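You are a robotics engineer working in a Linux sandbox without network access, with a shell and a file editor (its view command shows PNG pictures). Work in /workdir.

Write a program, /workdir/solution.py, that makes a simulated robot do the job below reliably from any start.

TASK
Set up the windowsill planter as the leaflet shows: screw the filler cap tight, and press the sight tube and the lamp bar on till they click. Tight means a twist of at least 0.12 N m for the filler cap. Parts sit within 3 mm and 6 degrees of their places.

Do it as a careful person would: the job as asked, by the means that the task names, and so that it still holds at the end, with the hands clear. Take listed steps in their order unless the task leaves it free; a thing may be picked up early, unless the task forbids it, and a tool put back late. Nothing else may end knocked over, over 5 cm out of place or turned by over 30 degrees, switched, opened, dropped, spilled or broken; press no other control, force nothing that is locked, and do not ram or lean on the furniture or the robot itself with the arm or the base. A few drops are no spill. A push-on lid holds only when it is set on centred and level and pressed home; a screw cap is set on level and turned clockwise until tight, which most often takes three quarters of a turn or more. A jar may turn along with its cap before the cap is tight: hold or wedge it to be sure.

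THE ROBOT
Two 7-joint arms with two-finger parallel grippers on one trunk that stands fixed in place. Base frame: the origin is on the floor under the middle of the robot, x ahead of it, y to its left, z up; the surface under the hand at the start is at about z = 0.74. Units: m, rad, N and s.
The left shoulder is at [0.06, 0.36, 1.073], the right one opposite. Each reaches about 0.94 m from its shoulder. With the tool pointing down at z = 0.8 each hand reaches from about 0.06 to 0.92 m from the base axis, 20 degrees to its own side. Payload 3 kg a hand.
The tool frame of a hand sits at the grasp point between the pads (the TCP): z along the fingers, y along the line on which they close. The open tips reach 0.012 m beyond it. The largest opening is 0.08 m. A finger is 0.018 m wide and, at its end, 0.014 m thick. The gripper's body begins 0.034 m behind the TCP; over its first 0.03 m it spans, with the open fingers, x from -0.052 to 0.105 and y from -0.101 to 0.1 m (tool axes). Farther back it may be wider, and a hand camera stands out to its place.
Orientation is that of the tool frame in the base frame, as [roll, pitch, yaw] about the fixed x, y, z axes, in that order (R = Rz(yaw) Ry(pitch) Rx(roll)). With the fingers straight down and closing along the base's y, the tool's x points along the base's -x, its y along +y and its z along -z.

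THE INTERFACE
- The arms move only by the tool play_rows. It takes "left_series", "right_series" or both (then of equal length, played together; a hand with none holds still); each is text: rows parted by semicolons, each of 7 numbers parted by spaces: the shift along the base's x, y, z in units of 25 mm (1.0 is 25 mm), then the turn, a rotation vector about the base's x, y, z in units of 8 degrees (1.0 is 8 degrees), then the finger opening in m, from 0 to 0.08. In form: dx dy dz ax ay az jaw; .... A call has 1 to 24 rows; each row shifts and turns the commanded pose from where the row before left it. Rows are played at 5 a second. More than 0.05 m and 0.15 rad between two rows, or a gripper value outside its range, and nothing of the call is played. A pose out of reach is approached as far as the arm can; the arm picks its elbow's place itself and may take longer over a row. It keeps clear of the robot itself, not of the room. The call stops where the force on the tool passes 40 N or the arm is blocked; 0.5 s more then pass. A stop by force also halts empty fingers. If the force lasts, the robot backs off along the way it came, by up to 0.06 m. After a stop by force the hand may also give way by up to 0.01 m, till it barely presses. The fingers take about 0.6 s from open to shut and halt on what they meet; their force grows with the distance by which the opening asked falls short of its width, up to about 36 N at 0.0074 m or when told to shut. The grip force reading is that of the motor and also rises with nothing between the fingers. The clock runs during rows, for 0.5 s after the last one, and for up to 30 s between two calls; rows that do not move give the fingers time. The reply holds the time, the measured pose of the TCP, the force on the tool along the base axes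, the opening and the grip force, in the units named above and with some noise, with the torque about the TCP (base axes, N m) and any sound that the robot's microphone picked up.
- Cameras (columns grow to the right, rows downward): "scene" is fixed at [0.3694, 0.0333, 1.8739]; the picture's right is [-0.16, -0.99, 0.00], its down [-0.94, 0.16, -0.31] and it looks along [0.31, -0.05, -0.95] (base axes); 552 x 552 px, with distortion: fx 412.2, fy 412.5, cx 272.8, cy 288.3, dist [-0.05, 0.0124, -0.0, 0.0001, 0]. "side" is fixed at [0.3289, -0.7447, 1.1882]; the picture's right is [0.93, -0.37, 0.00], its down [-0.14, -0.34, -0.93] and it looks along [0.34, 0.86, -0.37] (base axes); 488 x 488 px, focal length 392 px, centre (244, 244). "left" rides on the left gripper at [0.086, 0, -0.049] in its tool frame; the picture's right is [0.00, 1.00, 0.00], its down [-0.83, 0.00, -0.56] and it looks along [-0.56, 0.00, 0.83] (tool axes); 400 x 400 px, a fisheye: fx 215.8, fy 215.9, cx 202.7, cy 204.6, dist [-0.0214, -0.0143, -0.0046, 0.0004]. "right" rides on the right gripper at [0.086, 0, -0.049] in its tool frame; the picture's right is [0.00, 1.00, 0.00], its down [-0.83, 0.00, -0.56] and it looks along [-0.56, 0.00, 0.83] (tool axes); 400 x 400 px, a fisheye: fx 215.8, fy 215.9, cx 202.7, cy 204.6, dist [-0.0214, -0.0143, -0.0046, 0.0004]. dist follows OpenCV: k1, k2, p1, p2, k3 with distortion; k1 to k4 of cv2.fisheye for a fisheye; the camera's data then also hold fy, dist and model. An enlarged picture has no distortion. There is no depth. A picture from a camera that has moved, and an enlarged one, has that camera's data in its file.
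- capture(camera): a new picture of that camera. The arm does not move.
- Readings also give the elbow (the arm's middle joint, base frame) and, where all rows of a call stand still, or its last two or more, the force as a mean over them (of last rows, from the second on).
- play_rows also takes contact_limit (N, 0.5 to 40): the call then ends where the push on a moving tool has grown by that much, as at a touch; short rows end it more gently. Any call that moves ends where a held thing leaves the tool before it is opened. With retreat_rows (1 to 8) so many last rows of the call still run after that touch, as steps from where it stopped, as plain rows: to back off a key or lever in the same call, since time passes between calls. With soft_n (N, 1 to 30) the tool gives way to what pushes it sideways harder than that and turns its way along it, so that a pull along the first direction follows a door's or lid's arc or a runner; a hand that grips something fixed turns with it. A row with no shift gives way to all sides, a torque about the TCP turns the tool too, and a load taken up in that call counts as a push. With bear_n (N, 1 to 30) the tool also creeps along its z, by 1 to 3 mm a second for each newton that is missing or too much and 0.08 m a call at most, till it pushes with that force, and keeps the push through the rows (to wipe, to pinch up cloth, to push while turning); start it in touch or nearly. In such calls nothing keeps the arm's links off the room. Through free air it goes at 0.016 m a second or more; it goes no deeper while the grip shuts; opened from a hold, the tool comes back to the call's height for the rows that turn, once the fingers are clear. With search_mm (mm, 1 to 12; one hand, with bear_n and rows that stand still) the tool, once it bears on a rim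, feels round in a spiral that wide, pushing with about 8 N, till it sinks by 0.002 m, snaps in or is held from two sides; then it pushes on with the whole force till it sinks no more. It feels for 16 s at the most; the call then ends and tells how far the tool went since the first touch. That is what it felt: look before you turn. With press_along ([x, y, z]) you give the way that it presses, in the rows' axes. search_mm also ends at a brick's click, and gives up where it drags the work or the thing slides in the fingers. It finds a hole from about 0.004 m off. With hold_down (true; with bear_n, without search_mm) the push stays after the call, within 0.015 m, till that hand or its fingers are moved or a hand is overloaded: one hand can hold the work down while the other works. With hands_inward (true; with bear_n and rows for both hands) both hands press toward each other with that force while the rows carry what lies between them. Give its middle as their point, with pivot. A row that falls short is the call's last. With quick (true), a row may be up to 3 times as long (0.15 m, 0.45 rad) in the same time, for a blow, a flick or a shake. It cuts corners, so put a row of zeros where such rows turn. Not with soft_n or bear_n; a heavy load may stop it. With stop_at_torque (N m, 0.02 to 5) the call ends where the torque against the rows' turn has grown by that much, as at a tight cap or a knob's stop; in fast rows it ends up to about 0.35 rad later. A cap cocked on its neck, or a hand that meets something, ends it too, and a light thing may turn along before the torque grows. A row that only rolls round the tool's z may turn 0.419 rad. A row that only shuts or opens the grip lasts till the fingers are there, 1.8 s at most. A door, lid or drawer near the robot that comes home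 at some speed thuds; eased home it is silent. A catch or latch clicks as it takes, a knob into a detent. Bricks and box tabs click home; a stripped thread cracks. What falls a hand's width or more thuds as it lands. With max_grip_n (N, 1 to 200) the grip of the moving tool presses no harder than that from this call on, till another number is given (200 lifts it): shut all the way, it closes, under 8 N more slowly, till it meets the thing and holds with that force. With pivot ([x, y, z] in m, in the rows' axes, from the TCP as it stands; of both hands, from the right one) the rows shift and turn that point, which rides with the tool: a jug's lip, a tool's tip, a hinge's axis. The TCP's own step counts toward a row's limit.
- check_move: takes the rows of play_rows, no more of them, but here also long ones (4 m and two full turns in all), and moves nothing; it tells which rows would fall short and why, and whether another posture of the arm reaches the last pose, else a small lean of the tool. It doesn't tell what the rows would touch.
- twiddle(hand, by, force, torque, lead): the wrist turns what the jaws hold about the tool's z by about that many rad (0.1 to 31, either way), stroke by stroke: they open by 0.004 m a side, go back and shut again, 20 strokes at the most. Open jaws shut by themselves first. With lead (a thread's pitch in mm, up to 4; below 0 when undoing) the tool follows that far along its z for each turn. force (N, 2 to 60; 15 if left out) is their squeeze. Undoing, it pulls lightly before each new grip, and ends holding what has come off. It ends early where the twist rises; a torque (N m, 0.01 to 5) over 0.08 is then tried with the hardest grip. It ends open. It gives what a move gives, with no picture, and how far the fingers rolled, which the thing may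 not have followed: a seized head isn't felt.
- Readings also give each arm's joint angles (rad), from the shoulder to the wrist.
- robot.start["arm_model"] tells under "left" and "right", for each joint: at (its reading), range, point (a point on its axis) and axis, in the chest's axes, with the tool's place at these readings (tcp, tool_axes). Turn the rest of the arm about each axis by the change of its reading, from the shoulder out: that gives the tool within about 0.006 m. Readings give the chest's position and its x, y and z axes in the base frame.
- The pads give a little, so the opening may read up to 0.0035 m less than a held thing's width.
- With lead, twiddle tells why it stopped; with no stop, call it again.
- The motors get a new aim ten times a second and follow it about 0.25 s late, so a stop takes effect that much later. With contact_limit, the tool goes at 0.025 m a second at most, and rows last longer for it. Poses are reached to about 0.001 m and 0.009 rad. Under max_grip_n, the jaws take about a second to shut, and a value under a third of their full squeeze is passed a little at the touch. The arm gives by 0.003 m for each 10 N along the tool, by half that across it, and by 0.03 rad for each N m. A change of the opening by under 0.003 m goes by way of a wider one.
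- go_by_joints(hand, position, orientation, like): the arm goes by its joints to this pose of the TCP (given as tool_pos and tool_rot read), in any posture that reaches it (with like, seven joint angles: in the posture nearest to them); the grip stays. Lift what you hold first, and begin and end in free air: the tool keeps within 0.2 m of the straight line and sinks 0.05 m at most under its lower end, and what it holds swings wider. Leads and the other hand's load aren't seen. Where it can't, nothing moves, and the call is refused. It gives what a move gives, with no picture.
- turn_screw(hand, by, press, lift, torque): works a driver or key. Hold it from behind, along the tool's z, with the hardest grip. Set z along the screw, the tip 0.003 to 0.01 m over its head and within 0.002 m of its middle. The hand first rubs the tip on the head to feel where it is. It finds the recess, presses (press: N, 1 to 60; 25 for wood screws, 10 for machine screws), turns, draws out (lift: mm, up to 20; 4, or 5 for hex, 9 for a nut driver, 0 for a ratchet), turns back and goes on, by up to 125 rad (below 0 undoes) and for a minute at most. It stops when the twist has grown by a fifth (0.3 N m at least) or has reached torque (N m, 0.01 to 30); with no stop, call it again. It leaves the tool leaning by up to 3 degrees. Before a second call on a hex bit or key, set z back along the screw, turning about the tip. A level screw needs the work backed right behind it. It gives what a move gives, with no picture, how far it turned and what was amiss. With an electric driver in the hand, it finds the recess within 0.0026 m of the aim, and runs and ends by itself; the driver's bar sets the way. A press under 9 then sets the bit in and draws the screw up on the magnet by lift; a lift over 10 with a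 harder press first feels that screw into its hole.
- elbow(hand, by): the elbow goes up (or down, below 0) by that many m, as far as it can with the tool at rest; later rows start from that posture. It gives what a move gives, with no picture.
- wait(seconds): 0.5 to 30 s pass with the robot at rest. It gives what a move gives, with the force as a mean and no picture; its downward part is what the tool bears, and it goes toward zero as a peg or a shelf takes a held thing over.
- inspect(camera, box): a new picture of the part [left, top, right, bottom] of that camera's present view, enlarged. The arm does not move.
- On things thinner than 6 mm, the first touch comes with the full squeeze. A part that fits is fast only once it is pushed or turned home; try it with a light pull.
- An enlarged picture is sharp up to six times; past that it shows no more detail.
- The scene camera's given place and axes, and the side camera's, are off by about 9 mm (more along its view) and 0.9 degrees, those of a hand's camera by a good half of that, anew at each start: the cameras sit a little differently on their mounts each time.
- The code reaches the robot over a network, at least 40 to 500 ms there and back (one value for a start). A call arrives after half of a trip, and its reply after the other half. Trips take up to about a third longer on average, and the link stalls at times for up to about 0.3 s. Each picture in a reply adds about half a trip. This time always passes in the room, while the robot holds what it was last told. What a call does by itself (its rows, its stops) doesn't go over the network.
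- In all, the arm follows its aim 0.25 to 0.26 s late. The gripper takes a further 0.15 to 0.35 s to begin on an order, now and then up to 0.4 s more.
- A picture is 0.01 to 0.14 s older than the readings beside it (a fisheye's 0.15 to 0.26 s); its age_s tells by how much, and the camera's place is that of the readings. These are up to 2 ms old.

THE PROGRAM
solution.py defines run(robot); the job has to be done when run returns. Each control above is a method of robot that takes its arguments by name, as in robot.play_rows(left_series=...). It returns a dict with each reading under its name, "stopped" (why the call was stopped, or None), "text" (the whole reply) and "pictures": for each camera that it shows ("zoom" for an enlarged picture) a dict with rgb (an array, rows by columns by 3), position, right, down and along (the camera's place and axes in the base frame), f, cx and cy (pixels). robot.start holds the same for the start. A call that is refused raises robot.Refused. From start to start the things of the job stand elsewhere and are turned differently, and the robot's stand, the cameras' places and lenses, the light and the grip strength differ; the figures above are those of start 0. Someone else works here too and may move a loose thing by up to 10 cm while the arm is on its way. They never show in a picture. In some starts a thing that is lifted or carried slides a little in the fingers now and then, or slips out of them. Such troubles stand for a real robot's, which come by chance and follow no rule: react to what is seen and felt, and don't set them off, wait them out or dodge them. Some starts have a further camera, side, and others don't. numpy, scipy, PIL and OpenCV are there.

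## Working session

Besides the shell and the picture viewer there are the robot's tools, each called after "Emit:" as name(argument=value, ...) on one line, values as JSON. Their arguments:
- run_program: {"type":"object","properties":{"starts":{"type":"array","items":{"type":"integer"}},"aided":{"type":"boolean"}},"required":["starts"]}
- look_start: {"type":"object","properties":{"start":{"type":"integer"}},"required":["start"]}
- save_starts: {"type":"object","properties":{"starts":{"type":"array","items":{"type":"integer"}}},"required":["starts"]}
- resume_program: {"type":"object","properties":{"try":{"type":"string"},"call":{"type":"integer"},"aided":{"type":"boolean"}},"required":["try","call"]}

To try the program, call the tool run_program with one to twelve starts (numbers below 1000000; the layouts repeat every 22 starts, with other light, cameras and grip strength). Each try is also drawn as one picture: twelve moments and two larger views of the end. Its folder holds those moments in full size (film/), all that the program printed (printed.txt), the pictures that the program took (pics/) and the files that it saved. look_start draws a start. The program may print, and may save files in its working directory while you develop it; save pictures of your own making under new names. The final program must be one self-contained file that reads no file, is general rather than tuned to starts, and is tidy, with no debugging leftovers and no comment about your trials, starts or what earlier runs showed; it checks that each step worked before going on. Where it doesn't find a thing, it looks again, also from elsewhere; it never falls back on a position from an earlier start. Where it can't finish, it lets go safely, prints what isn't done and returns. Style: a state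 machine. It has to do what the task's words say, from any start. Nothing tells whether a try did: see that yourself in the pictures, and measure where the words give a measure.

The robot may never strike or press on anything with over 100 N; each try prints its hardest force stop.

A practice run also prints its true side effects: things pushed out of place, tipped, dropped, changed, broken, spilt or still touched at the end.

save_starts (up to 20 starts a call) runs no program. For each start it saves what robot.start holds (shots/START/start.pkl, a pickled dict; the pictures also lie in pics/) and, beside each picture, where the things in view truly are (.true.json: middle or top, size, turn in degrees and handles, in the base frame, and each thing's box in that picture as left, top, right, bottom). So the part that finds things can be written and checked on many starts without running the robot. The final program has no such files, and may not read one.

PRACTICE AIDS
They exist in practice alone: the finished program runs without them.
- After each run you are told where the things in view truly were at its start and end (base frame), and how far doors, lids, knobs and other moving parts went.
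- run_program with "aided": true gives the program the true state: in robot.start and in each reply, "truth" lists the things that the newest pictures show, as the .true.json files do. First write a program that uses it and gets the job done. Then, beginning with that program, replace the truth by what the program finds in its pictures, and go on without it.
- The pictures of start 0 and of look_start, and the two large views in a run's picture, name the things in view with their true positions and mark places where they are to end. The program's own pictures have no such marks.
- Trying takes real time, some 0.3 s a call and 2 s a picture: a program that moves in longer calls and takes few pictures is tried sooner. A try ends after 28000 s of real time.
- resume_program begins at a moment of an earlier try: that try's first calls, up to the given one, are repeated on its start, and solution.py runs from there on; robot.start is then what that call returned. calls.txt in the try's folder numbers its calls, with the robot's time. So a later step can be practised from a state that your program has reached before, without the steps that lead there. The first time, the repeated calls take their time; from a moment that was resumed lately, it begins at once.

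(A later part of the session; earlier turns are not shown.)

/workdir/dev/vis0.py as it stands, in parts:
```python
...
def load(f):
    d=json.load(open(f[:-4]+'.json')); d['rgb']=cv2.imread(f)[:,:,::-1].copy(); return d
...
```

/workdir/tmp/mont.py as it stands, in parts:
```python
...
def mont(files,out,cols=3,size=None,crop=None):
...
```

Emit:
run_program(starts=[22,23,24,25,26,27,28,29,30,31,32], aided=true)

```text
start 22: the program crashed; ended at 7 s after 3 calls; force stops 0; side effects: none; picture: runs/018_start22/film.png
truly, at the start (base frame, m): planter tank middle [0.725, 0.138, 0.77], turned -94.0 degrees; level float middle [0.505, 0.265, 0.78], turned -18.0 degrees; planter deck middle [0.724, 0.553, 0.756], turned 0.0 degrees; net pot middle [0.499, 0.052, 0.761], turned 93.0 degrees; seedling middle [0.587, 0.045, 0.774], turned -145.0 degrees; seedling dome middle [0.617, -0.097, 0.776], turned -90.0 degrees; net pot middle [0.601, 0.274, 0.761], turned 10.0 degrees; seedling middle [0.838, 0.076, 0.774], turned 99.0 degrees; seedling dome middle [0.731, -0.112, 0.776], turned 16.0 degrees; net pot middle [0.852, 0.44, 0.765], turned -151.0 degrees; seedling middle [0.487, -0.198, 0.774], turned 33.0 degrees; seedling dome middle [0.945, -0.181, 0.772], turned -31.0 degrees; lamp post middle [0.837, -0.22, 0.845], turned -90.0 degrees; sight tube middle [0.717, 0.453, 0.769], turned 141.0 degrees; filler cap middle [0.849, 0.278, 0.748], turned 71.0 degrees; lamp bar middle [0.712, -0.246, 0.753], turned 0.0 degrees
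truly, at the end (base frame, m): planter tank middle [0.725, 0.138, 0.77], turned -94.0 degrees; level float middle [0.505, 0.265, 0.78], turned -18.0 degrees; planter deck middle [0.724, 0.553, 0.756], turned 0.0 degrees; net pot middle [0.499, 0.052, 0.761], turned 93.0 degrees; seedling middle [0.587, 0.045, 0.774], turned -145.0 degrees; seedling dome middle [0.617, -0.097, 0.776], turned -90.0 degrees; net pot middle [0.601, 0.274, 0.761], turned 10.0 degrees; seedling middle [0.838, 0.076, 0.774], turned 99.0 degrees; seedling dome middle [0.731, -0.112, 0.776], turned 16.0 degrees; net pot middle [0.852, 0.44, 0.765], turned -151.0 degrees; seedling middle [0.487, -0.198, 0.774], turned 33.0 degrees; seedling dome middle [0.945, -0.181, 0.772], turned -31.0 degrees; lamp post middle [0.837, -0.22, 0.845], turned -90.0 degrees; sight tube middle [0.717, 0.453, 0.769], turned 141.0 degrees; filler cap middle [0.849, 0.278, 0.748], turned 71.0 degrees; lamp bar middle [0.712, -0.246, 0.753], turned 0.0 degrees
 t=2.9 l [0.2897 0.571  1.0483] h0.30 e [-0.3  1.  -1.7] F [-0.2 -0.4 -0.3] M [0.01 0.   0.04] w 0.0801   -
 t=6.3 r [ 0.2895 -0.5698  1.05  ] h-0.29 e [-0.5  0.2  0. ] F [ 0.  -0.6  0.5] M [-0.03  0.03 -0.01] w 0.0799   -
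Traceback (most recent call last):
  File "solution.py", line 332, in run
    u = px([(x + i * .21, y + j * .23, .76) for i in (-1, 1) for j in (-1, 1)])
  File "solution.py", line 327, in px
    v = (np.array(P) - pic['position']) @ A; u = v[..., :2] / v[..., 2:]; q = (u * u).sum(-1, keepdims=True); k = pic.get('dist') or [0] * 5
                                                                                                                  ^^^^^^^^^^^^^^^^^^^^^^^^^^
ValueError: The truth value of an array with more than one element is ambiguous. Use a.any() or a.all()

start 23: the program crashed; ended at 7 s after 3 calls; force stops 0; side effects: none; picture: runs/018_start23/film.png
truly, at the start (base frame, m): planter tank middle [0.664, 0.136, 0.77], turned -92.0 degrees; level float middle [0.482, 0.288, 0.78], turned 41.0 degrees; planter deck middle [0.667, 0.513, 0.756], turned 0.0 degrees; net pot middle [0.679, 0.349, 0.765], turned -6.0 degrees; seedling middle [0.515, -0.007, 0.774], turned 87.0 degrees; seedling dome middle [0.362, -0.034, 0.772], turned -158.0 degrees; net pot middle [0.77, 0.391, 0.765], turned 67.0 degrees; seedling middle [0.634, -0.138, 0.778], turned 125.0 degrees; seedling dome middle [0.793, -0.014, 0.772], turned 35.0 degrees; net pot middle [0.787, 0.192, 0.761], turned 119.0 degrees; seedling middle [0.812, -0.297, 0.778], turned -77.0 degrees; seedling dome middle [0.452, 0.002, 0.772], turned 91.0 degrees; lamp post middle [0.787, -0.22, 0.845], turned -90.0 degrees; sight tube middle [0.522, 0.081, 0.765], turned 10.0 degrees; filler cap middle [0.46, 0.166, 0.748], turned -110.0 degrees; lamp bar middle [0.662, -0.246, 0.753], turned 0.0 degrees
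truly, at the end (base frame, m): planter tank middle [0.664, 0.136, 0.77], turned -92.0 degrees; level float middle [0.482, 0.288, 0.78], turned 41.0 degrees; planter deck middle [0.667, 0.513, 0.756], turned 0.0 degrees; net pot middle [0.679, 0.349, 0.765], turned -6.0 degrees; seedling middle [0.515, -0.007, 0.774], turned 87.0 degrees; seedling dome middle [0.362, -0.034, 0.772], turned -158.0 degrees; net pot middle [0.77, 0.391, 0.765], turned 67.0 degrees; seedling middle [0.634, -0.138, 0.778], turned 125.0 degrees; seedling dome middle [0.793, -0.014, 0.772], turned 35.0 degrees; net pot middle [0.787, 0.192, 0.761], turned 119.0 degrees; seedling middle [0.812, -0.297, 0.778], turned -77.0 degrees; seedling dome middle [0.452, 0.002, 0.772], turned 91.0 degrees; lamp post middle [0.787, -0.22, 0.845], turned -90.0 degrees; sight tube middle [0.522, 0.081, 0.765], turned 10.0 degrees; filler cap middle [0.46, 0.166, 0.748], turned -110.0 degrees; lamp bar middle [0.662, -0.246, 0.753], turned 0.0 degrees
 t=3.0 l [0.2885 0.5709 1.0511] h0.30 e [-1.5  0.9  1.1] F [-0.3 -0.1  0.3] M [-0.03 -0.02 -0.01] w 0.0798   -
 t=7.1 r [ 0.2925 -0.5685  1.0486] h-0.30 e [ 2.5  1.5 -1.4] F [-0.4  0.3 -0.2] M [0.04 0.03 0.02] w 0.0801   -
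Traceback (most recent call last):
  File "solution.py", line 332, in run
    u = px([(x + i * .21, y + j * .23, .76) for i in (-1, 1) for j in (-1, 1)])
  File "solution.py", line 327, in px
    v = (np.array(P) - pic['position']) @ A; u = v[..., :2] / v[..., 2:]; q = (u * u).sum(-1, keepdims=True); k = pic.get('dist') or [0] * 5
                                                                                                                  ^^^^^^^^^^^^^^^^^^^^^^^^^^
ValueError: The truth value of an array with more than one element is ambiguous. Use a.any() or a.all()

start 24: the program crashed; ended at 7 s after 3 calls; force stops 0; side effects: none; picture: runs/018_start24/film.png
truly, at the start (base frame, m): planter tank middle [0.657, 0.085, 0.77], turned -90.0 degrees; level float middle [0.511, 0.165, 0.78], turned -166.0 degrees; planter deck middle [0.667, 0.463, 0.756], turned 0.0 degrees; net pot middle [0.412, 0.264, 0.761], turned 159.0 degrees; seedling middle [0.424, -0.091, 0.774], turned -166.0 degrees; seedling dome middle [0.459, -0.254, 0.772], turned 83.0 degrees; net pot middle [0.627, 0.319, 0.765], turned 167.0 degrees; seedling middle [0.417, -0.188, 0.774], turned 175.0 degrees; seedling dome middle [0.662, -0.147, 0.776], turned -90.0 degrees; net pot middle [0.781, 0.151, 0.761], turned 107.0 degrees; seedling middle [0.813, -0.162, 0.778], turned -92.0 degrees; seedling dome middle [0.788, 0.057, 0.772], turned -141.0 degrees; lamp post middle [0.787, -0.27, 0.845], turned -90.0 degrees; sight tube middle [0.51, 0.04, 0.765], turned 82.0 degrees; filler cap middle [0.556, 0.336, 0.752], turned -148.0 degrees; lamp bar middle [0.662, -0.296, 0.753], turned 0.0 degrees
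truly, at the end (base frame, m): planter tank middle [0.657, 0.085, 0.77], turned -90.0 degrees; level float middle [0.511, 0.165, 0.78], turned -166.0 degrees; planter deck middle [0.667, 0.463, 0.756], turned 0.0 degrees; net pot middle [0.412, 0.264, 0.761], turned 159.0 degrees; seedling middle [0.424, -0.091, 0.774], turned -166.0 degrees; seedling dome middle [0.459, -0.254, 0.772], turned 83.0 degrees; net pot middle [0.627, 0.319, 0.765], turned 167.0 degrees; seedling middle [0.417, -0.188, 0.774], turned 175.0 degrees; seedling dome middle [0.662, -0.147, 0.776], turned -90.0 degrees; net pot middle [0.781, 0.151, 0.761], turned 107.0 degrees; seedling middle [0.813, -0.162, 0.778], turned -92.0 degrees; seedling dome middle [0.788, 0.057, 0.772], turned -141.0 degrees; lamp post middle [0.787, -0.27, 0.845], turned -90.0 degrees; sight tube middle [0.51, 0.04, 0.765], turned 82.0 degrees; filler cap middle [0.556, 0.336, 0.752], turned -148.0 degrees; lamp bar middle [0.662, -0.296, 0.753], turned 0.0 degrees
 t=2.9 l [0.2901 0.5703 1.0489] h0.30 e [ 0.1  0.3 -1.1] F [ 0.  -0.3  0.7] M [0.01 0.02 0.  ] w 0.0802   -
 t=6.7 r [ 0.2886 -0.5709  1.05  ] h-0.30 e [-1.4 -0.9  0. ] F [ 0.4 -0.1  0. ] M [0.02 0.02 0.02] w 0.08   -
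Traceback (most recent call last):
  File "solution.py", line 332, in run
    u = px([(x + i * .21, y + j * .23, .76) for i in (-1, 1) for j in (-1, 1)])
  File "solution.py", line 327, in px
    v = (np.array(P) - pic['position']) @ A; u = v[..., :2] / v[..., 2:]; q = (u * u).sum(-1, keepdims=True); k = pic.get('dist') or [0] * 5
                                                                                                                  ^^^^^^^^^^^^^^^^^^^^^^^^^^
ValueError: The truth value of an array with more than one element is ambiguous. Use a.any() or a.all()

start 25: the program crashed; ended at 6 s after 3 calls; force stops 0; side effects: none; picture: runs/018_start25/film.png
truly, at the start (base frame, m): planter tank middle [0.659, 0.047, 0.77], turned -89.0 degrees; level float middle [0.507, 0.184, 0.78], turned -93.0 degrees; planter deck middle [0.648, 0.441, 0.756], turned 3.0 degrees; net pot middle [0.59, 0.278, 0.765], turned -105.0 degrees; seedling middle [0.574, -0.176, 0.778], turned 169.0 degrees; seedling dome middle [0.791, 0.011, 0.772], turned 80.0 degrees; net pot middle [0.806, 0.088, 0.761], turned -91.0 degrees; seedling middle [0.34, -0.224, 0.774], turned 72.0 degrees; seedling dome middle [0.495, -0.03, 0.772], turned -108.0 degrees; net pot middle [0.732, 0.309, 0.765], turned 97.0 degrees; seedling middle [0.487, -0.142, 0.774], turned 52.0 degrees; seedling dome middle [0.784, -0.074, 0.772], turned 156.0 degrees; lamp post middle [0.787, -0.32, 0.845], turned -90.0 degrees; sight tube middle [0.463, 0.138, 0.765], turned 91.0 degrees; filler cap middle [0.787, 0.19, 0.748], turned -112.0 degrees; lamp bar middle [0.662, -0.346, 0.753], turned 0.0 degrees
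truly, at the end (base frame, m): planter tank middle [0.659, 0.047, 0.77], turned -89.0 degrees; level float middle [0.507, 0.184, 0.78], turned -93.0 degrees; planter deck middle [0.648, 0.441, 0.756], turned 3.0 degrees; net pot middle [0.59, 0.278, 0.765], turned -105.0 degrees; seedling middle [0.574, -0.176, 0.778], turned 169.0 degrees; seedling dome middle [0.791, 0.011, 0.772], turned 80.0 degrees; net pot middle [0.806, 0.088, 0.761], turned -91.0 degrees; seedling middle [0.34, -0.224, 0.774], turned 72.0 degrees; seedling dome middle [0.495, -0.03, 0.772], turned -108.0 degrees; net pot middle [0.732, 0.309, 0.765], turned 97.0 degrees; seedling middle [0.487, -0.142, 0.774], turned 52.0 degrees; seedling dome middle [0.784, -0.074, 0.772], turned 156.0 degrees; lamp post middle [0.787, -0.32, 0.845], turned -90.0 degrees; sight tube middle [0.463, 0.138, 0.765], turned 91.0 degrees; filler cap middle [0.787, 0.19, 0.748], turned -112.0 degrees; lamp bar middle [0.662, -0.346, 0.753], turned 0.0 degrees
 t=3.0 l [0.2916 0.57   1.0506] h0.30 e [1.6 0.  0.6] F [ 0.3  0.2 -0.2] M [ 0.01  0.02 -0.02] w 0.0799   -
 t=6.2 r [ 0.289  -0.5707  1.0502] h-0.30 e [-1.  -0.7  0.2] F [ 0.1 -0.2 -0.4] M [ 0.01 -0.04  0.  ] w 0.0801   -
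Traceback (most recent call last):
  File "solution.py", line 332, in run
    u = px([(x + i * .21, y + j * .23, .76) for i in (-1, 1) for j in (-1, 1)])
  File "solution.py", line 327, in px
    v = (np.array(P) - pic['position']) @ A; u = v[..., :2] / v[..., 2:]; q = (u * u).sum(-1, keepdims=True); k = pic.get('dist') or [0] * 5
                                                                                                                  ^^^^^^^^^^^^^^^^^^^^^^^^^^
ValueError: The truth value of an array with more than one element is ambiguous. Use a.any() or a.all()

start 26: the program crashed; ended at 8 s after 3 calls; force stops 0; side effects: none; picture: runs/018_start26/film.png
truly, at the start (base frame, m): planter tank middle [0.513, 0.139, 0.77], turned -48.0 degrees; level float middle [0.765, 0.421, 0.784], turned 112.0 degrees; planter deck middle [0.667, 0.513, 0.756], turned 0.0 degrees; net pot middle [0.557, 0.388, 0.765], turned -126.0 degrees; seedling middle [0.817, -0.178, 0.778], turned -143.0 degrees; seedling dome middle [0.437, -0.164, 0.772], turned -136.0 degrees; net pot middle [0.67, 0.41, 0.765], turned -90.0 degrees; seedling middle [0.535, -0.136, 0.778], turned 4.0 degrees; seedling dome middle [0.766, 0.128, 0.772], turned -84.0 degrees; net pot middle [0.761, 0.243, 0.761], turned 24.0 degrees; seedling middle [0.741, 0.06, 0.774], turned -70.0 degrees; seedling dome middle [0.643, -0.127, 0.776], turned -124.0 degrees; lamp post middle [0.787, -0.22, 0.845], turned -90.0 degrees; sight tube middle [0.627, 0.357, 0.769], turned -90.0 degrees; filler cap middle [0.803, 0.359, 0.752], turned -20.0 degrees; lamp bar middle [0.662, -0.246, 0.753], turned 0.0 degrees
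truly, at the end (base frame, m): planter tank middle [0.513, 0.139, 0.77], turned -48.0 degrees; level float middle [0.765, 0.421, 0.784], turned 112.0 degrees; planter deck middle [0.667, 0.513, 0.756], turned 0.0 degrees; net pot middle [0.557, 0.388, 0.765], turned -126.0 degrees; seedling middle [0.817, -0.178, 0.778], turned -143.0 degrees; seedling dome middle [0.437, -0.164, 0.772], turned -136.0 degrees; net pot middle [0.67, 0.41, 0.765], turned -90.0 degrees; seedling middle [0.535, -0.136, 0.778], turned 4.0 degrees; seedling dome middle [0.766, 0.128, 0.772], turned -84.0 degrees; net pot middle [0.761, 0.243, 0.761], turned 24.0 degrees; seedling middle [0.741, 0.06, 0.774], turned -70.0 degrees; seedling dome middle [0.643, -0.127, 0.776], turned -124.0 degrees; lamp post middle [0.787, -0.22, 0.845], turned -90.0 degrees; sight tube middle [0.627, 0.357, 0.769], turned -90.0 degrees; filler cap middle [0.803, 0.359, 0.752], turned -20.0 degrees; lamp bar middle [0.662, -0.246, 0.753], turned 0.0 degrees
 t=2.4 l [0.2913 0.57   1.0486] h0.30 e [ 1.3  0.  -1.4] F [0.1 0.4 0. ] M [0.02 0.02 0.02] w 0.08   -
 t=6.8 r [ 0.291  -0.5682  1.0492] h-0.30 e [ 1.   1.8 -0.8] F [-0.1  0.3 -0.5] M [-0.04 -0.04 -0.04] w 0.0801   -
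Traceback (most recent call last):
  File "solution.py", line 332, in run
    u = px([(x + i * .21, y + j * .23, .76) for i in (-1, 1) for j in (-1, 1)])
  File "solution.py", line 327, in px
    v = (np.array(P) - pic['position']) @ A; u = v[..., :2] / v[..., 2:]; q = (u * u).sum(-1, keepdims=True); k = pic.get('dist') or [0] * 5
                                                                                                                  ^^^^^^^^^^^^^^^^^^^^^^^^^^
ValueError: The truth value of an array with more than one element is ambiguous. Use a.any() or a.all()

start 27: the program crashed; ended at 7 s after 3 calls; force stops 0; side effects: none; picture: runs/018_start27/film.png
truly, at the start (base frame, m): planter tank middle [0.464, 0.036, 0.77], turned 50.0 degrees; level float middle [0.681, 0.247, 0.784], turned -124.0 degrees; planter deck middle [0.667, 0.413, 0.756], turned 0.0 degrees; net pot middle [0.585, 0.31, 0.765], turned -90.0 degrees; seedling middle [0.442, -0.274, 0.774], turned -164.0 degrees; seedling dome middle [0.747, -0.031, 0.772], turned 78.0 degrees; net pot middle [0.67, 0.31, 0.765], turned -90.0 degrees; seedling middle [0.6, -0.256, 0.778], turned -91.0 degrees; seedling dome middle [0.657, -0.194, 0.776], turned -91.0 degrees; net pot middle [0.775, 0.282, 0.765], turned 37.0 degrees; seedling middle [0.683, -0.255, 0.778], turned -173.0 degrees; seedling dome middle [0.768, 0.108, 0.772], turned 130.0 degrees; lamp post middle [0.779, -0.321, 0.845], turned -91.0 degrees; sight tube middle [0.418, 0.255, 0.765], turned 111.0 degrees; filler cap middle [0.67, 0.062, 0.748], turned 120.0 degrees; lamp bar middle [0.653, -0.344, 0.753], turned -1.0 degrees
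truly, at the end (base frame, m): planter tank middle [0.464, 0.036, 0.77], turned 50.0 degrees; level float middle [0.681, 0.247, 0.784], turned -124.0 degrees; planter deck middle [0.667, 0.413, 0.756], turned 0.0 degrees; net pot middle [0.585, 0.31, 0.765], turned -90.0 degrees; seedling middle [0.442, -0.274, 0.774], turned -164.0 degrees; seedling dome middle [0.747, -0.031, 0.772], turned 78.0 degrees; net pot middle [0.67, 0.31, 0.765], turned -90.0 degrees; seedling middle [0.6, -0.256, 0.778], turned -91.0 degrees; seedling dome middle [0.657, -0.194, 0.776], turned -91.0 degrees; net pot middle [0.775, 0.282, 0.765], turned 37.0 degrees; seedling middle [0.683, -0.255, 0.778], turned -173.0 degrees; seedling dome middle [0.768, 0.108, 0.772], turned 130.0 degrees; lamp post middle [0.779, -0.321, 0.845], turned -91.0 degrees; sight tube middle [0.418, 0.255, 0.765], turned 111.0 degrees; filler cap middle [0.67, 0.062, 0.748], turned 120.0 degrees; lamp bar middle [0.653, -0.344, 0.753], turned -1.0 degrees
 t=3.3 l [0.2878 0.5676 1.0479] h0.30 e [-2.2 -2.4 -2.1] F [-0.7  0.8  0.2] M [-0.01  0.01 -0.02] w 0.0799   -
 t=6.9 r [ 0.2925 -0.5706  1.049 ] h-0.29 e [ 2.5 -0.6 -1. ] F [ 0.4 -0.1  0.3] M [-0.01  0.04 -0.02] w 0.08   -
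Traceback (most recent call last):
  File "solution.py", line 332, in run
    u = px([(x + i * .21, y + j * .23, .76) for i in (-1, 1) for j in (-1, 1)])
  File "solution.py", line 327, in px
    v = (np.array(P) - pic['position']) @ A; u = v[..., :2] / v[..., 2:]; q = (u * u).sum(-1, keepdims=True); k = pic.get('dist') or [0] * 5
                                                                                                                  ^^^^^^^^^^^^^^^^^^^^^^^^^^
ValueError: The truth value of an array with more than one element is ambiguous. Use a.any() or a.all()

start 28: the program crashed; ended at 6 s after 3 calls; force stops 0; side effects: none; picture: runs/018_start28/film.png
truly, at the start (base frame, m): planter tank middle [0.707, 0.085, 0.77], turned -90.0 degrees; level float middle [0.72, 0.298, 0.784], turned 173.0 degrees; planter deck middle [0.717, 0.463, 0.756], turned 0.0 degrees; net pot middle [0.526, 0.207, 0.761], turned -146.0 degrees; seedling middle [0.548, 0.029, 0.774], turned -93.0 degrees; seedling dome middle [0.837, -0.06, 0.772], turned -178.0 degrees; net pot middle [0.568, 0.112, 0.761], turned 99.0 degrees; seedling middle [0.484, -0.033, 0.774], turned 1.0 degrees; seedling dome middle [0.572, -0.154, 0.776], turned 57.0 degrees; net pot middle [0.836, 0.097, 0.761], turned 150.0 degrees; seedling middle [0.857, 0.013, 0.774], turned 33.0 degrees; seedling dome middle [0.772, -0.202, 0.776], turned 68.0 degrees; lamp post middle [0.811, -0.298, 0.845], turned -94.0 degrees; sight tube middle [0.821, 0.178, 0.765], turned -76.0 degrees; filler cap middle [0.768, 0.355, 0.752], turned -73.0 degrees; lamp bar middle [0.684, -0.315, 0.753], turned -4.0 degrees
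truly, at the end (base frame, m): planter tank middle [0.707, 0.085, 0.77], turned -90.0 degrees; level float middle [0.72, 0.298, 0.784], turned 173.0 degrees; planter deck middle [0.717, 0.463, 0.756], turned 0.0 degrees; net pot middle [0.526, 0.207, 0.761], turned -146.0 degrees; seedling middle [0.548, 0.029, 0.774], turned -93.0 degrees; seedling dome middle [0.837, -0.06, 0.772], turned -178.0 degrees; net pot middle [0.568, 0.112, 0.761], turned 99.0 degrees; seedling middle [0.484, -0.033, 0.774], turned 1.0 degrees; seedling dome middle [0.572, -0.154, 0.776], turned 57.0 degrees; net pot middle [0.836, 0.097, 0.761], turned 150.0 degrees; seedling middle [0.857, 0.013, 0.774], turned 33.0 degrees; seedling dome middle [0.772, -0.202, 0.776], turned 68.0 degrees; lamp post middle [0.811, -0.298, 0.845], turned -94.0 degrees; sight tube middle [0.821, 0.178, 0.765], turned -76.0 degrees; filler cap middle [0.768, 0.355, 0.752], turned -73.0 degrees; lamp bar middle [0.684, -0.315, 0.753], turned -4.0 degrees
 t=3.1 l [0.2889 0.5698 1.0499] h0.30 e [-1.1 -0.2 -0.1] F [ 0.4 -0.4  0.4] M [0.03 0.   0.01] w 0.08   -
 t=6.0 r [ 0.2905 -0.5692  1.0501] h-0.30 e [0.5 0.8 0.1] F [ 0.1 -0.1  0.1] M [0.   0.01 0.02] w 0.0801   -
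Traceback (most recent call last):
  File "solution.py", line 332, in run
    u = px([(x + i * .21, y + j * .23, .76) for i in (-1, 1) for j in (-1, 1)])
  File "solution.py", line 327, in px
    v = (np.array(P) - pic['position']) @ A; u = v[..., :2] / v[..., 2:]; q = (u * u).sum(-1, keepdims=True); k = pic.get('dist') or [0] * 5
                                                                                                                  ^^^^^^^^^^^^^^^^^^^^^^^^^^
ValueError: The truth value of an array with more than one element is ambiguous. Use a.any() or a.all()

start 29: the program crashed; ended at 7 s after 3 calls; force stops 0; side effects: none; picture: runs/018_start29/film.png
truly, at the start (base frame, m): planter tank middle [0.506, 0.078, 0.77], turned 125.0 degrees; level float middle [0.638, 0.36, 0.784], turned 149.0 degrees; planter deck middle [0.667, 0.463, 0.756], turned 0.0 degrees; net pot middle [0.539, 0.359, 0.765], turned -3.0 degrees; seedling middle [0.786, -0.052, 0.774], turned -126.0 degrees; seedling dome middle [0.593, -0.155, 0.776], turned 86.0 degrees; net pot middle [0.735, 0.3, 0.765], turned 154.0 degrees; seedling middle [0.61, -0.393, 0.774], turned 161.0 degrees; seedling dome middle [0.785, 0.093, 0.772], turned 128.0 degrees; net pot middle [0.805, 0.301, 0.765], turned 2.0 degrees; seedling middle [0.726, -0.166, 0.778], turned -35.0 degrees; seedling dome middle [0.704, 0.16, 0.772], turned 88.0 degrees; lamp post middle [0.787, -0.27, 0.845], turned -90.0 degrees; sight tube middle [0.466, 0.278, 0.765], turned 2.0 degrees; filler cap middle [0.773, 0.193, 0.748], turned 144.0 degrees; lamp bar middle [0.662, -0.296, 0.753], turned 0.0 degrees
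truly, at the end (base frame, m): planter tank middle [0.506, 0.078, 0.77], turned 125.0 degrees; level float middle [0.638, 0.36, 0.784], turned 149.0 degrees; planter deck middle [0.667, 0.463, 0.756], turned 0.0 degrees; net pot middle [0.539, 0.359, 0.765], turned -3.0 degrees; seedling middle [0.786, -0.052, 0.774], turned -126.0 degrees; seedling dome middle [0.593, -0.155, 0.776], turned 86.0 degrees; net pot middle [0.735, 0.3, 0.765], turned 154.0 degrees; seedling middle [0.61, -0.393, 0.774], turned 161.0 degrees; seedling dome middle [0.785, 0.093, 0.772], turned 128.0 degrees; net pot middle [0.805, 0.301, 0.765], turned 2.0 degrees; seedling middle [0.726, -0.166, 0.778], turned -35.0 degrees; seedling dome middle [0.704, 0.16, 0.772], turned 88.0 degrees; lamp post middle [0.787, -0.27, 0.845], turned -90.0 degrees; sight tube middle [0.466, 0.278, 0.765], turned 2.0 degrees; filler cap middle [0.773, 0.193, 0.748], turned 144.0 degrees; lamp bar middle [0.662, -0.296, 0.753], turned 0.0 degrees
 t=2.8 l [0.2883 0.5687 1.0488] h0.30 e [-1.7 -1.3 -1.2] F [ 0.9 -1.5 -0.8] M [ 0.   -0.02 -0.03] w 0.0803   -
 t=6.7 r [ 0.2892 -0.5712  1.049 ] h-0.29 e [-0.8 -1.2 -1. ] F [ 0.2 -0.3  0. ] M [ 0.02  0.02 -0.02] w 0.08   -
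Traceback (most recent call last):
  File "solution.py", line 332, in run
    u = px([(x + i * .21, y + j * .23, .76) for i in (-1, 1) for j in (-1, 1)])
  File "solution.py", line 327, in px
    v = (np.array(P) - pic['position']) @ A; u = v[..., :2] / v[..., 2:]; q = (u * u).sum(-1, keepdims=True); k = pic.get('dist') or [0] * 5
                                                                                                                  ^^^^^^^^^^^^^^^^^^^^^^^^^^
ValueError: The truth value of an array with more than one element is ambiguous. Use a.any() or a.all()

start 30: the program crashed; ended at 7 s after 3 calls; force stops 0; side effects: none; picture: runs/018_start30/film.png
truly, at the start (base frame, m): planter tank middle [0.657, 0.135, 0.77], turned -90.0 degrees; level float middle [0.673, 0.437, 0.784], turned 13.0 degrees; planter deck middle [0.656, 0.533, 0.756], turned 1.0 degrees; net pot middle [0.787, 0.271, 0.761], turned -172.0 degrees; seedling middle [0.419, -0.01, 0.774], turned -33.0 degrees; seedling dome middle [0.796, 0.047, 0.772], turned 87.0 degrees; net pot middle [0.489, 0.15, 0.761], turned 116.0 degrees; seedling middle [0.534, 0.017, 0.774], turned -164.0 degrees; seedling dome middle [0.392, -0.152, 0.772], turned -157.0 degrees; net pot middle [0.59, 0.384, 0.765], turned 13.0 degrees; seedling middle [0.849, -0.196, 0.774], turned 48.0 degrees; seedling dome middle [0.795, -0.099, 0.776], turned 167.0 degrees; lamp post middle [0.787, -0.22, 0.845], turned -90.0 degrees; sight tube middle [0.804, 0.117, 0.765], turned -67.0 degrees; filler cap middle [0.474, 0.295, 0.748], turned -15.0 degrees; lamp bar middle [0.662, -0.246, 0.753], turned 0.0 degrees
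truly, at the end (base frame, m): planter tank middle [0.657, 0.135, 0.77], turned -90.0 degrees; level float middle [0.673, 0.437, 0.784], turned 13.0 degrees; planter deck middle [0.656, 0.533, 0.756], turned 1.0 degrees; net pot middle [0.787, 0.271, 0.761], turned -172.0 degrees; seedling middle [0.419, -0.01, 0.774], turned -33.0 degrees; seedling dome middle [0.796, 0.047, 0.772], turned 87.0 degrees; net pot middle [0.489, 0.15, 0.761], turned 116.0 degrees; seedling middle [0.534, 0.017, 0.774], turned -164.0 degrees; seedling dome middle [0.392, -0.152, 0.772], turned -157.0 degrees; net pot middle [0.59, 0.384, 0.765], turned 13.0 degrees; seedling middle [0.849, -0.196, 0.774], turned 48.0 degrees; seedling dome middle [0.795, -0.099, 0.776], turned 167.0 degrees; lamp post middle [0.787, -0.22, 0.845], turned -90.0 degrees; sight tube middle [0.804, 0.117, 0.765], turned -67.0 degrees; filler cap middle [0.474, 0.295, 0.748], turned -15.0 degrees; lamp bar middle [0.662, -0.246, 0.753], turned 0.0 degrees
 t=3.8 l [0.2916 0.5699 1.05  ] h0.30 e [ 1.6 -0.1  0. ] F [-0.9  0.4 -0.4] M [0.02 0.01 0.01] w 0.08   -
 t=7.1 r [ 0.2886 -0.5684  1.0504] h-0.30 e [-1.4  1.6  0.4] F [ 0.6 -0.8 -0.5] M [-0.03  0.01 -0.01] w 0.0804   -
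Traceback (most recent call last):
  File "solution.py", line 332, in run
    u = px([(x + i * .21, y + j * .23, .76) for i in (-1, 1) for j in (-1, 1)])
  File "solution.py", line 327, in px
    v = (np.array(P) - pic['position']) @ A; u = v[..., :2] / v[..., 2:]; q = (u * u).sum(-1, keepdims=True); k = pic.get('dist') or [0] * 5
                                                                                                                  ^^^^^^^^^^^^^^^^^^^^^^^^^^
ValueError: The truth value of an array with more than one element is ambiguous. Use a.any() or a.all()

start 31: the program crashed; ended at 7 s after 3 calls; force stops 0; side effects: none; picture: runs/018_start31/film.png
truly, at the start (base frame, m): planter tank middle [0.661, 0.109, 0.77], turned -90.0 degrees; level float middle [0.422, 0.289, 0.78], turned 44.0 degrees; planter deck middle [0.642, 0.506, 0.756], turned 0.0 degrees; net pot middle [0.541, 0.354, 0.765], turned -48.0 degrees; seedling middle [0.415, -0.061, 0.774], turned -163.0 degrees; seedling dome middle [0.549, -0.165, 0.776], turned 158.0 degrees; net pot middle [0.456, 0.157, 0.761], turned -74.0 degrees; seedling middle [0.535, 0.144, 0.774], turned -80.0 degrees; seedling dome middle [0.662, -0.147, 0.776], turned -90.0 degrees; net pot middle [0.792, 0.182, 0.761], turned 108.0 degrees; seedling middle [0.909, -0.172, 0.774], turned 23.0 degrees; seedling dome middle [0.776, -0.18, 0.776], turned -67.0 degrees; lamp post middle [0.787, -0.27, 0.845], turned -90.0 degrees; sight tube middle [0.503, -0.003, 0.765], turned -106.0 degrees; filler cap middle [0.527, 0.245, 0.748], turned 64.0 degrees; lamp bar middle [0.662, -0.296, 0.753], turned 0.0 degrees
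truly, at the end (base frame, m): planter tank middle [0.661, 0.109, 0.77], turned -90.0 degrees; level float middle [0.422, 0.289, 0.78], turned 44.0 degrees; planter deck middle [0.642, 0.506, 0.756], turned 0.0 degrees; net pot middle [0.541, 0.354, 0.765], turned -48.0 degrees; seedling middle [0.415, -0.061, 0.774], turned -163.0 degrees; seedling dome middle [0.549, -0.165, 0.776], turned 158.0 degrees; net pot middle [0.456, 0.157, 0.761], turned -74.0 degrees; seedling middle [0.535, 0.144, 0.774], turned -80.0 degrees; seedling dome middle [0.662, -0.147, 0.776], turned -90.0 degrees; net pot middle [0.792, 0.182, 0.761], turned 108.0 degrees; seedling middle [0.909, -0.172, 0.774], turned 23.0 degrees; seedling dome middle [0.776, -0.18, 0.776], turned -67.0 degrees; lamp post middle [0.787, -0.27, 0.845], turned -90.0 degrees; sight tube middle [0.503, -0.003, 0.765], turned -106.0 degrees; filler cap middle [0.527, 0.245, 0.748], turned 64.0 degrees; lamp bar middle [0.662, -0.296, 0.753], turned 0.0 degrees
 t=3.1 l [0.2895 0.57   1.0493] h0.30 e [-0.5  0.  -0.7] F [-0.8  0.   1.1] M [ 0.01 -0.01  0.02] w 0.0797   -
 t=6.8 r [ 0.2895 -0.5696  1.0509] h-0.30 e [-0.5  0.4  0.9] F [0.  0.5 0.3] M [ 0.04  0.02 -0.02] w 0.0803   -
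Traceback (most recent call last):
  File "solution.py", line 332, in run
    u = px([(x + i * .21, y + j * .23, .76) for i in (-1, 1) for j in (-1, 1)])
  File "solution.py", line 327, in px
    v = (np.array(P) - pic['position']) @ A; u = v[..., :2] / v[..., 2:]; q = (u * u).sum(-1, keepdims=True); k = pic.get('dist') or [0] * 5
                                                                                                                  ^^^^^^^^^^^^^^^^^^^^^^^^^^
ValueError: The truth value of an array with more than one element is ambiguous. Use a.any() or a.all()

start 32: the program crashed; ended at 7 s after 3 calls; force stops 0; side effects: none; picture: runs/018_start32/film.png
truly, at the start (base frame, m): planter tank middle [0.657, 0.035, 0.77], turned -90.0 degrees; level float middle [0.456, 0.217, 0.78], turned 55.0 degrees; planter deck middle [0.667, 0.413, 0.756], turned 0.0 degrees; net pot middle [0.484, 0.14, 0.761], turned -156.0 degrees; seedling middle [0.518, -0.094, 0.774], turned 131.0 degrees; seedling dome middle [0.424, -0.033, 0.772], turned 163.0 degrees; net pot middle [0.779, 0.124, 0.761], turned 76.0 degrees; seedling middle [0.806, -0.234, 0.778], turned -115.0 degrees; seedling dome middle [0.442, -0.256, 0.772], turned 49.0 degrees; net pot middle [0.784, 0.256, 0.765], turned -56.0 degrees; seedling middle [0.768, -0.006, 0.774], turned -134.0 degrees; seedling dome middle [0.788, -0.108, 0.772], turned -165.0 degrees; lamp post middle [0.787, -0.32, 0.845], turned -90.0 degrees; sight tube middle [0.492, 0.064, 0.765], turned 132.0 degrees; filler cap middle [0.548, 0.312, 0.752], turned 51.0 degrees; lamp bar middle [0.662, -0.346, 0.753], turned 0.0 degrees
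truly, at the end (base frame, m): planter tank middle [0.657, 0.035, 0.77], turned -90.0 degrees; level float middle [0.456, 0.217, 0.78], turned 55.0 degrees; planter deck middle [0.667, 0.413, 0.756], turned 0.0 degrees; net pot middle [0.484, 0.14, 0.761], turned -156.0 degrees; seedling middle [0.518, -0.094, 0.774], turned 131.0 degrees; seedling dome middle [0.424, -0.033, 0.772], turned 163.0 degrees; net pot middle [0.779, 0.124, 0.761], turned 76.0 degrees; seedling middle [0.806, -0.234, 0.778], turned -115.0 degrees; seedling dome middle [0.442, -0.256, 0.772], turned 49.0 degrees; net pot middle [0.784, 0.256, 0.765], turned -56.0 degrees; seedling middle [0.768, -0.006, 0.774], turned -134.0 degrees; seedling dome middle [0.788, -0.108, 0.772], turned -165.0 degrees; lamp post middle [0.787, -0.32, 0.845], turned -90.0 degrees; sight tube middle [0.492, 0.064, 0.765], turned 132.0 degrees; filler cap middle [0.548, 0.312, 0.752], turned 51.0 degrees; lamp bar middle [0.662, -0.346, 0.753], turned 0.0 degrees
 t=3.3 l [0.2896 0.571  1.0492] h0.30 e [-0.4  1.  -0.8] F [ 0.1  0.2 -1. ] M [ 0.02  0.01 -0.02] w 0.0802   -
 t=6.7 r [ 0.2885 -0.5709  1.0498] h-0.30 e [-1.5 -0.9 -0.2] F [ 0.1 -0.1 -0.1] M [ 0.    0.01 -0.02] w 0.0802   -
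Traceback (most recent call last):
  File "solution.py", line 332, in run
    u = px([(x + i * .21, y + j * .23, .76) for i in (-1, 1) for j in (-1, 1)])
  File "solution.py", line 327, in px
    v = (np.array(P) - pic['position']) @ A; u = v[..., :2] / v[..., 2:]; q = (u * u).sum(-1, keepdims=True); k = pic.get('dist') or [0] * 5
                                                                                                                  ^^^^^^^^^^^^^^^^^^^^^^^^^^
ValueError: The truth value of an array with more than one element is ambiguous. Use a.any() or a.all()
```

```bash
cd /workdir && sed -i "s/k = pic.get('dist') or \[0\] \* 5/k = pic.get('dist', [0] * 5)/" /tmp/t1.py && cat >> dev/t_common.py <<'E'
import builtins
def print(*a, **k):
    with open('log.txt', 'a') as f: builtins.print(*a, file=f, **k)
E
cat dev/a_head.py dev/d_arm.py dev/t_common.py /tmp/t1.py > solution.py; cp /tmp/t1.py dev/collect1.py; rm -rf runs/018_*
```

```text
(no output)
```

Emit:
run_program(starts=[22], aided=true)

```text
start 22: the program ran to its end; ended at 222 s after 113 calls; force stops 0; side effects: none; picture: runs/019_start22/film.png
truly, at the start (base frame, m): planter tank middle [0.725, 0.138, 0.77], turned -94.0 degrees; level float middle [0.505, 0.265, 0.78], turned -18.0 degrees; planter deck middle [0.724, 0.553, 0.756], turned 0.0 degrees; net pot middle [0.499, 0.052, 0.761], turned 93.0 degrees; seedling middle [0.587, 0.045, 0.774], turned -145.0 degrees; seedling dome middle [0.617, -0.097, 0.776], turned -90.0 degrees; net pot middle [0.601, 0.274, 0.761], turned 10.0 degrees; seedling middle [0.838, 0.076, 0.774], turned 99.0 degrees; seedling dome middle [0.731, -0.112, 0.776], turned 16.0 degrees; net pot middle [0.852, 0.44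, 0.765], turned -151.0 degrees; seedling middle [0.487, -0.198, 0.774], turned 33.0 degrees; seedling dome middle [0.945, -0.181, 0.772], turned -31.0 degrees; lamp post middle [0.837, -0.22, 0.845], turned -90.0 degrees; sight tube middle [0.717, 0.453, 0.769], turned 141.0 degrees; filler cap middle [0.849, 0.278, 0.748], turned 71.0 degrees; lamp bar middle [0.712, -0.246, 0.753], turned 0.0 degrees
truly, at the end (base frame, m): planter tank middle [0.725, 0.138, 0.77], turned -94.0 degrees; level float middle [0.505, 0.265, 0.78], turned -18.0 degrees; planter deck middle [0.724, 0.553, 0.756], turned 0.0 degrees; net pot middle [0.499, 0.052, 0.761], turned 93.0 degrees; seedling middle [0.587, 0.045, 0.774], turned -145.0 degrees; seedling dome middle [0.617, -0.097, 0.776], turned -90.0 degrees; net pot middle [0.601, 0.274, 0.761], turned 10.0 degrees; seedling middle [0.838, 0.076, 0.774], turned 99.0 degrees; seedling dome middle [0.731, -0.112, 0.776], turned 16.0 degrees; net pot middle [0.852, 0.44, 0.765], turned -151.0 degrees; seedling middle [0.487, -0.198, 0.774], turned 33.0 degrees; seedling dome middle [0.945, -0.181, 0.772], turned -31.0 degrees; lamp post middle [0.837, -0.22, 0.845], turned -90.0 degrees; sight tube middle [0.717, 0.453, 0.769], turned 141.0 degrees; filler cap middle [0.849, 0.278, 0.748], turned 71.0 degrees; lamp bar middle [0.712, -0.246, 0.753], turned 0.0 degrees
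```

```bash
cd /workdir; ls runs/019_start22; du -sh runs/019_start22; cut -c1-150 runs/019_start22/log.txt; df -h . | tail -1; python - <<'E'
import pickle,cv2,sys
sys.path.insert(0,'tmp'); from mont import mont
D=pickle.load(open('runs/019_start22/data.pkl','rb'))
im=lambda d:cv2.imdecode(d['jpg'],1)[:,:,::-1]
print(D[1]['pic'])
mont([im(d) for d in D if d['tag']=='tile'],'tmp/m1.png',3)
E
```

```text
calls.txt
data.pkl
film
film.png
log.txt
pics
printed.txt
solution.py
30M	runs/019_start22
 t=2.6 l [0.2894 0.5709 1.0482] h0.30 e [-0.6  0.9 -1.8] F [-0.5 -0.6 -0.2] M [ 0.03 -0.03  0.05] w 0.0801   -
 t=6.1 r [ 0.2894 -0.5693  1.0502] h-0.30 e [-0.6  0.7  0.2] F [-0.9  0.3  0.8] M [ 0.    0.01 -0.01] w 0.0799   -
cal t=12.0 l [0.6228 0.175  1.0111] h-0.32 e [3.2 1.9 0.1] F [ 0.3  0.5 -0.4] M [ 0.03 -0.01  0.01] w 0.0801   -
cal t=16.0 l [0.6912 0.034  1.0109] h1.25 e [ 1.3  1.4 -0.1] F [-0.8  0.1  0.4] M [-0.05  0.01  0.01] w 0.0801   -
cal t=22.8 l [0.7216 0.25   1.011 ] h-1.89 e [ 0.9  0.1 -0. ] F [ 0.  -0.4 -0.5] M [ 0.02 -0.02  0.01] w 0.0801   -
cal t=26.7 l [0.4496 0.2297 1.0574] h-0.33 e [ 1.2 -0.5 -1.2] F [ 0.6 -0.4  0.9] M [ 0.02  0.   -0.01] w 0.0801   -
cal t=33.7 l [0.7321 0.1365 1.0226] h-3.46 e [ 0.1  0.8 -0.1] F [0.6 0.4 0. ] M [0.02 0.01 0.  ] w 0.0801   -
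cal t=136.0 r [0.6349 0.0731 1.01  ] h0.64 e [-1.2  1.7 -1. ] F [0.1 0.3 0.2] M [-0.01  0.03  0.01] w 0.0799   -
cal t=140.0 r [0.7383 0.0205 1.0105] h2.21 e [-0.9  0.7 -0.5] F [-0.4  0.2 -0.2] M [-0.04  0.02  0.  ] w 0.0799   -
cal t=146.8 r [0.6132 0.1861 1.0108] h-0.93 e [-2.4  1.2 -0.2] F [ 1.3 -0.9  0.6] M [-0.01  0.   -0.02] w 0.0799   -
cal t=150.8 r [ 0.4925 -0.0346  1.0569] h0.64 e [ 0.8  2.2 -1.7] F [-0.1 -0.1 -0.1] M [ 0.04 -0.02 -0.01] w 0.0799   -
cal t=157.7 r [0.6983 0.1201 1.0218] h3.79 e [-0.6  1.6 -0.9] F [-0.6 -0.2  1.2] M [0.   0.01 0.03] w 0.0799   -
/dev/vda        252G  1.6G   80G   2% /
{'position': array([0.319 , 0.0857, 1.8645]), 'right': array([-0.215 , -0.9766,  0.    ]), 'down': array([-0.9359,  0.206 , -0.2857]), 'along': array([ 0.279 , -0.0614, -0.9583]), 'f': 1085.1, 'cx': -122.5, 'cy': 180.5, 'age_s': 0.026}
```

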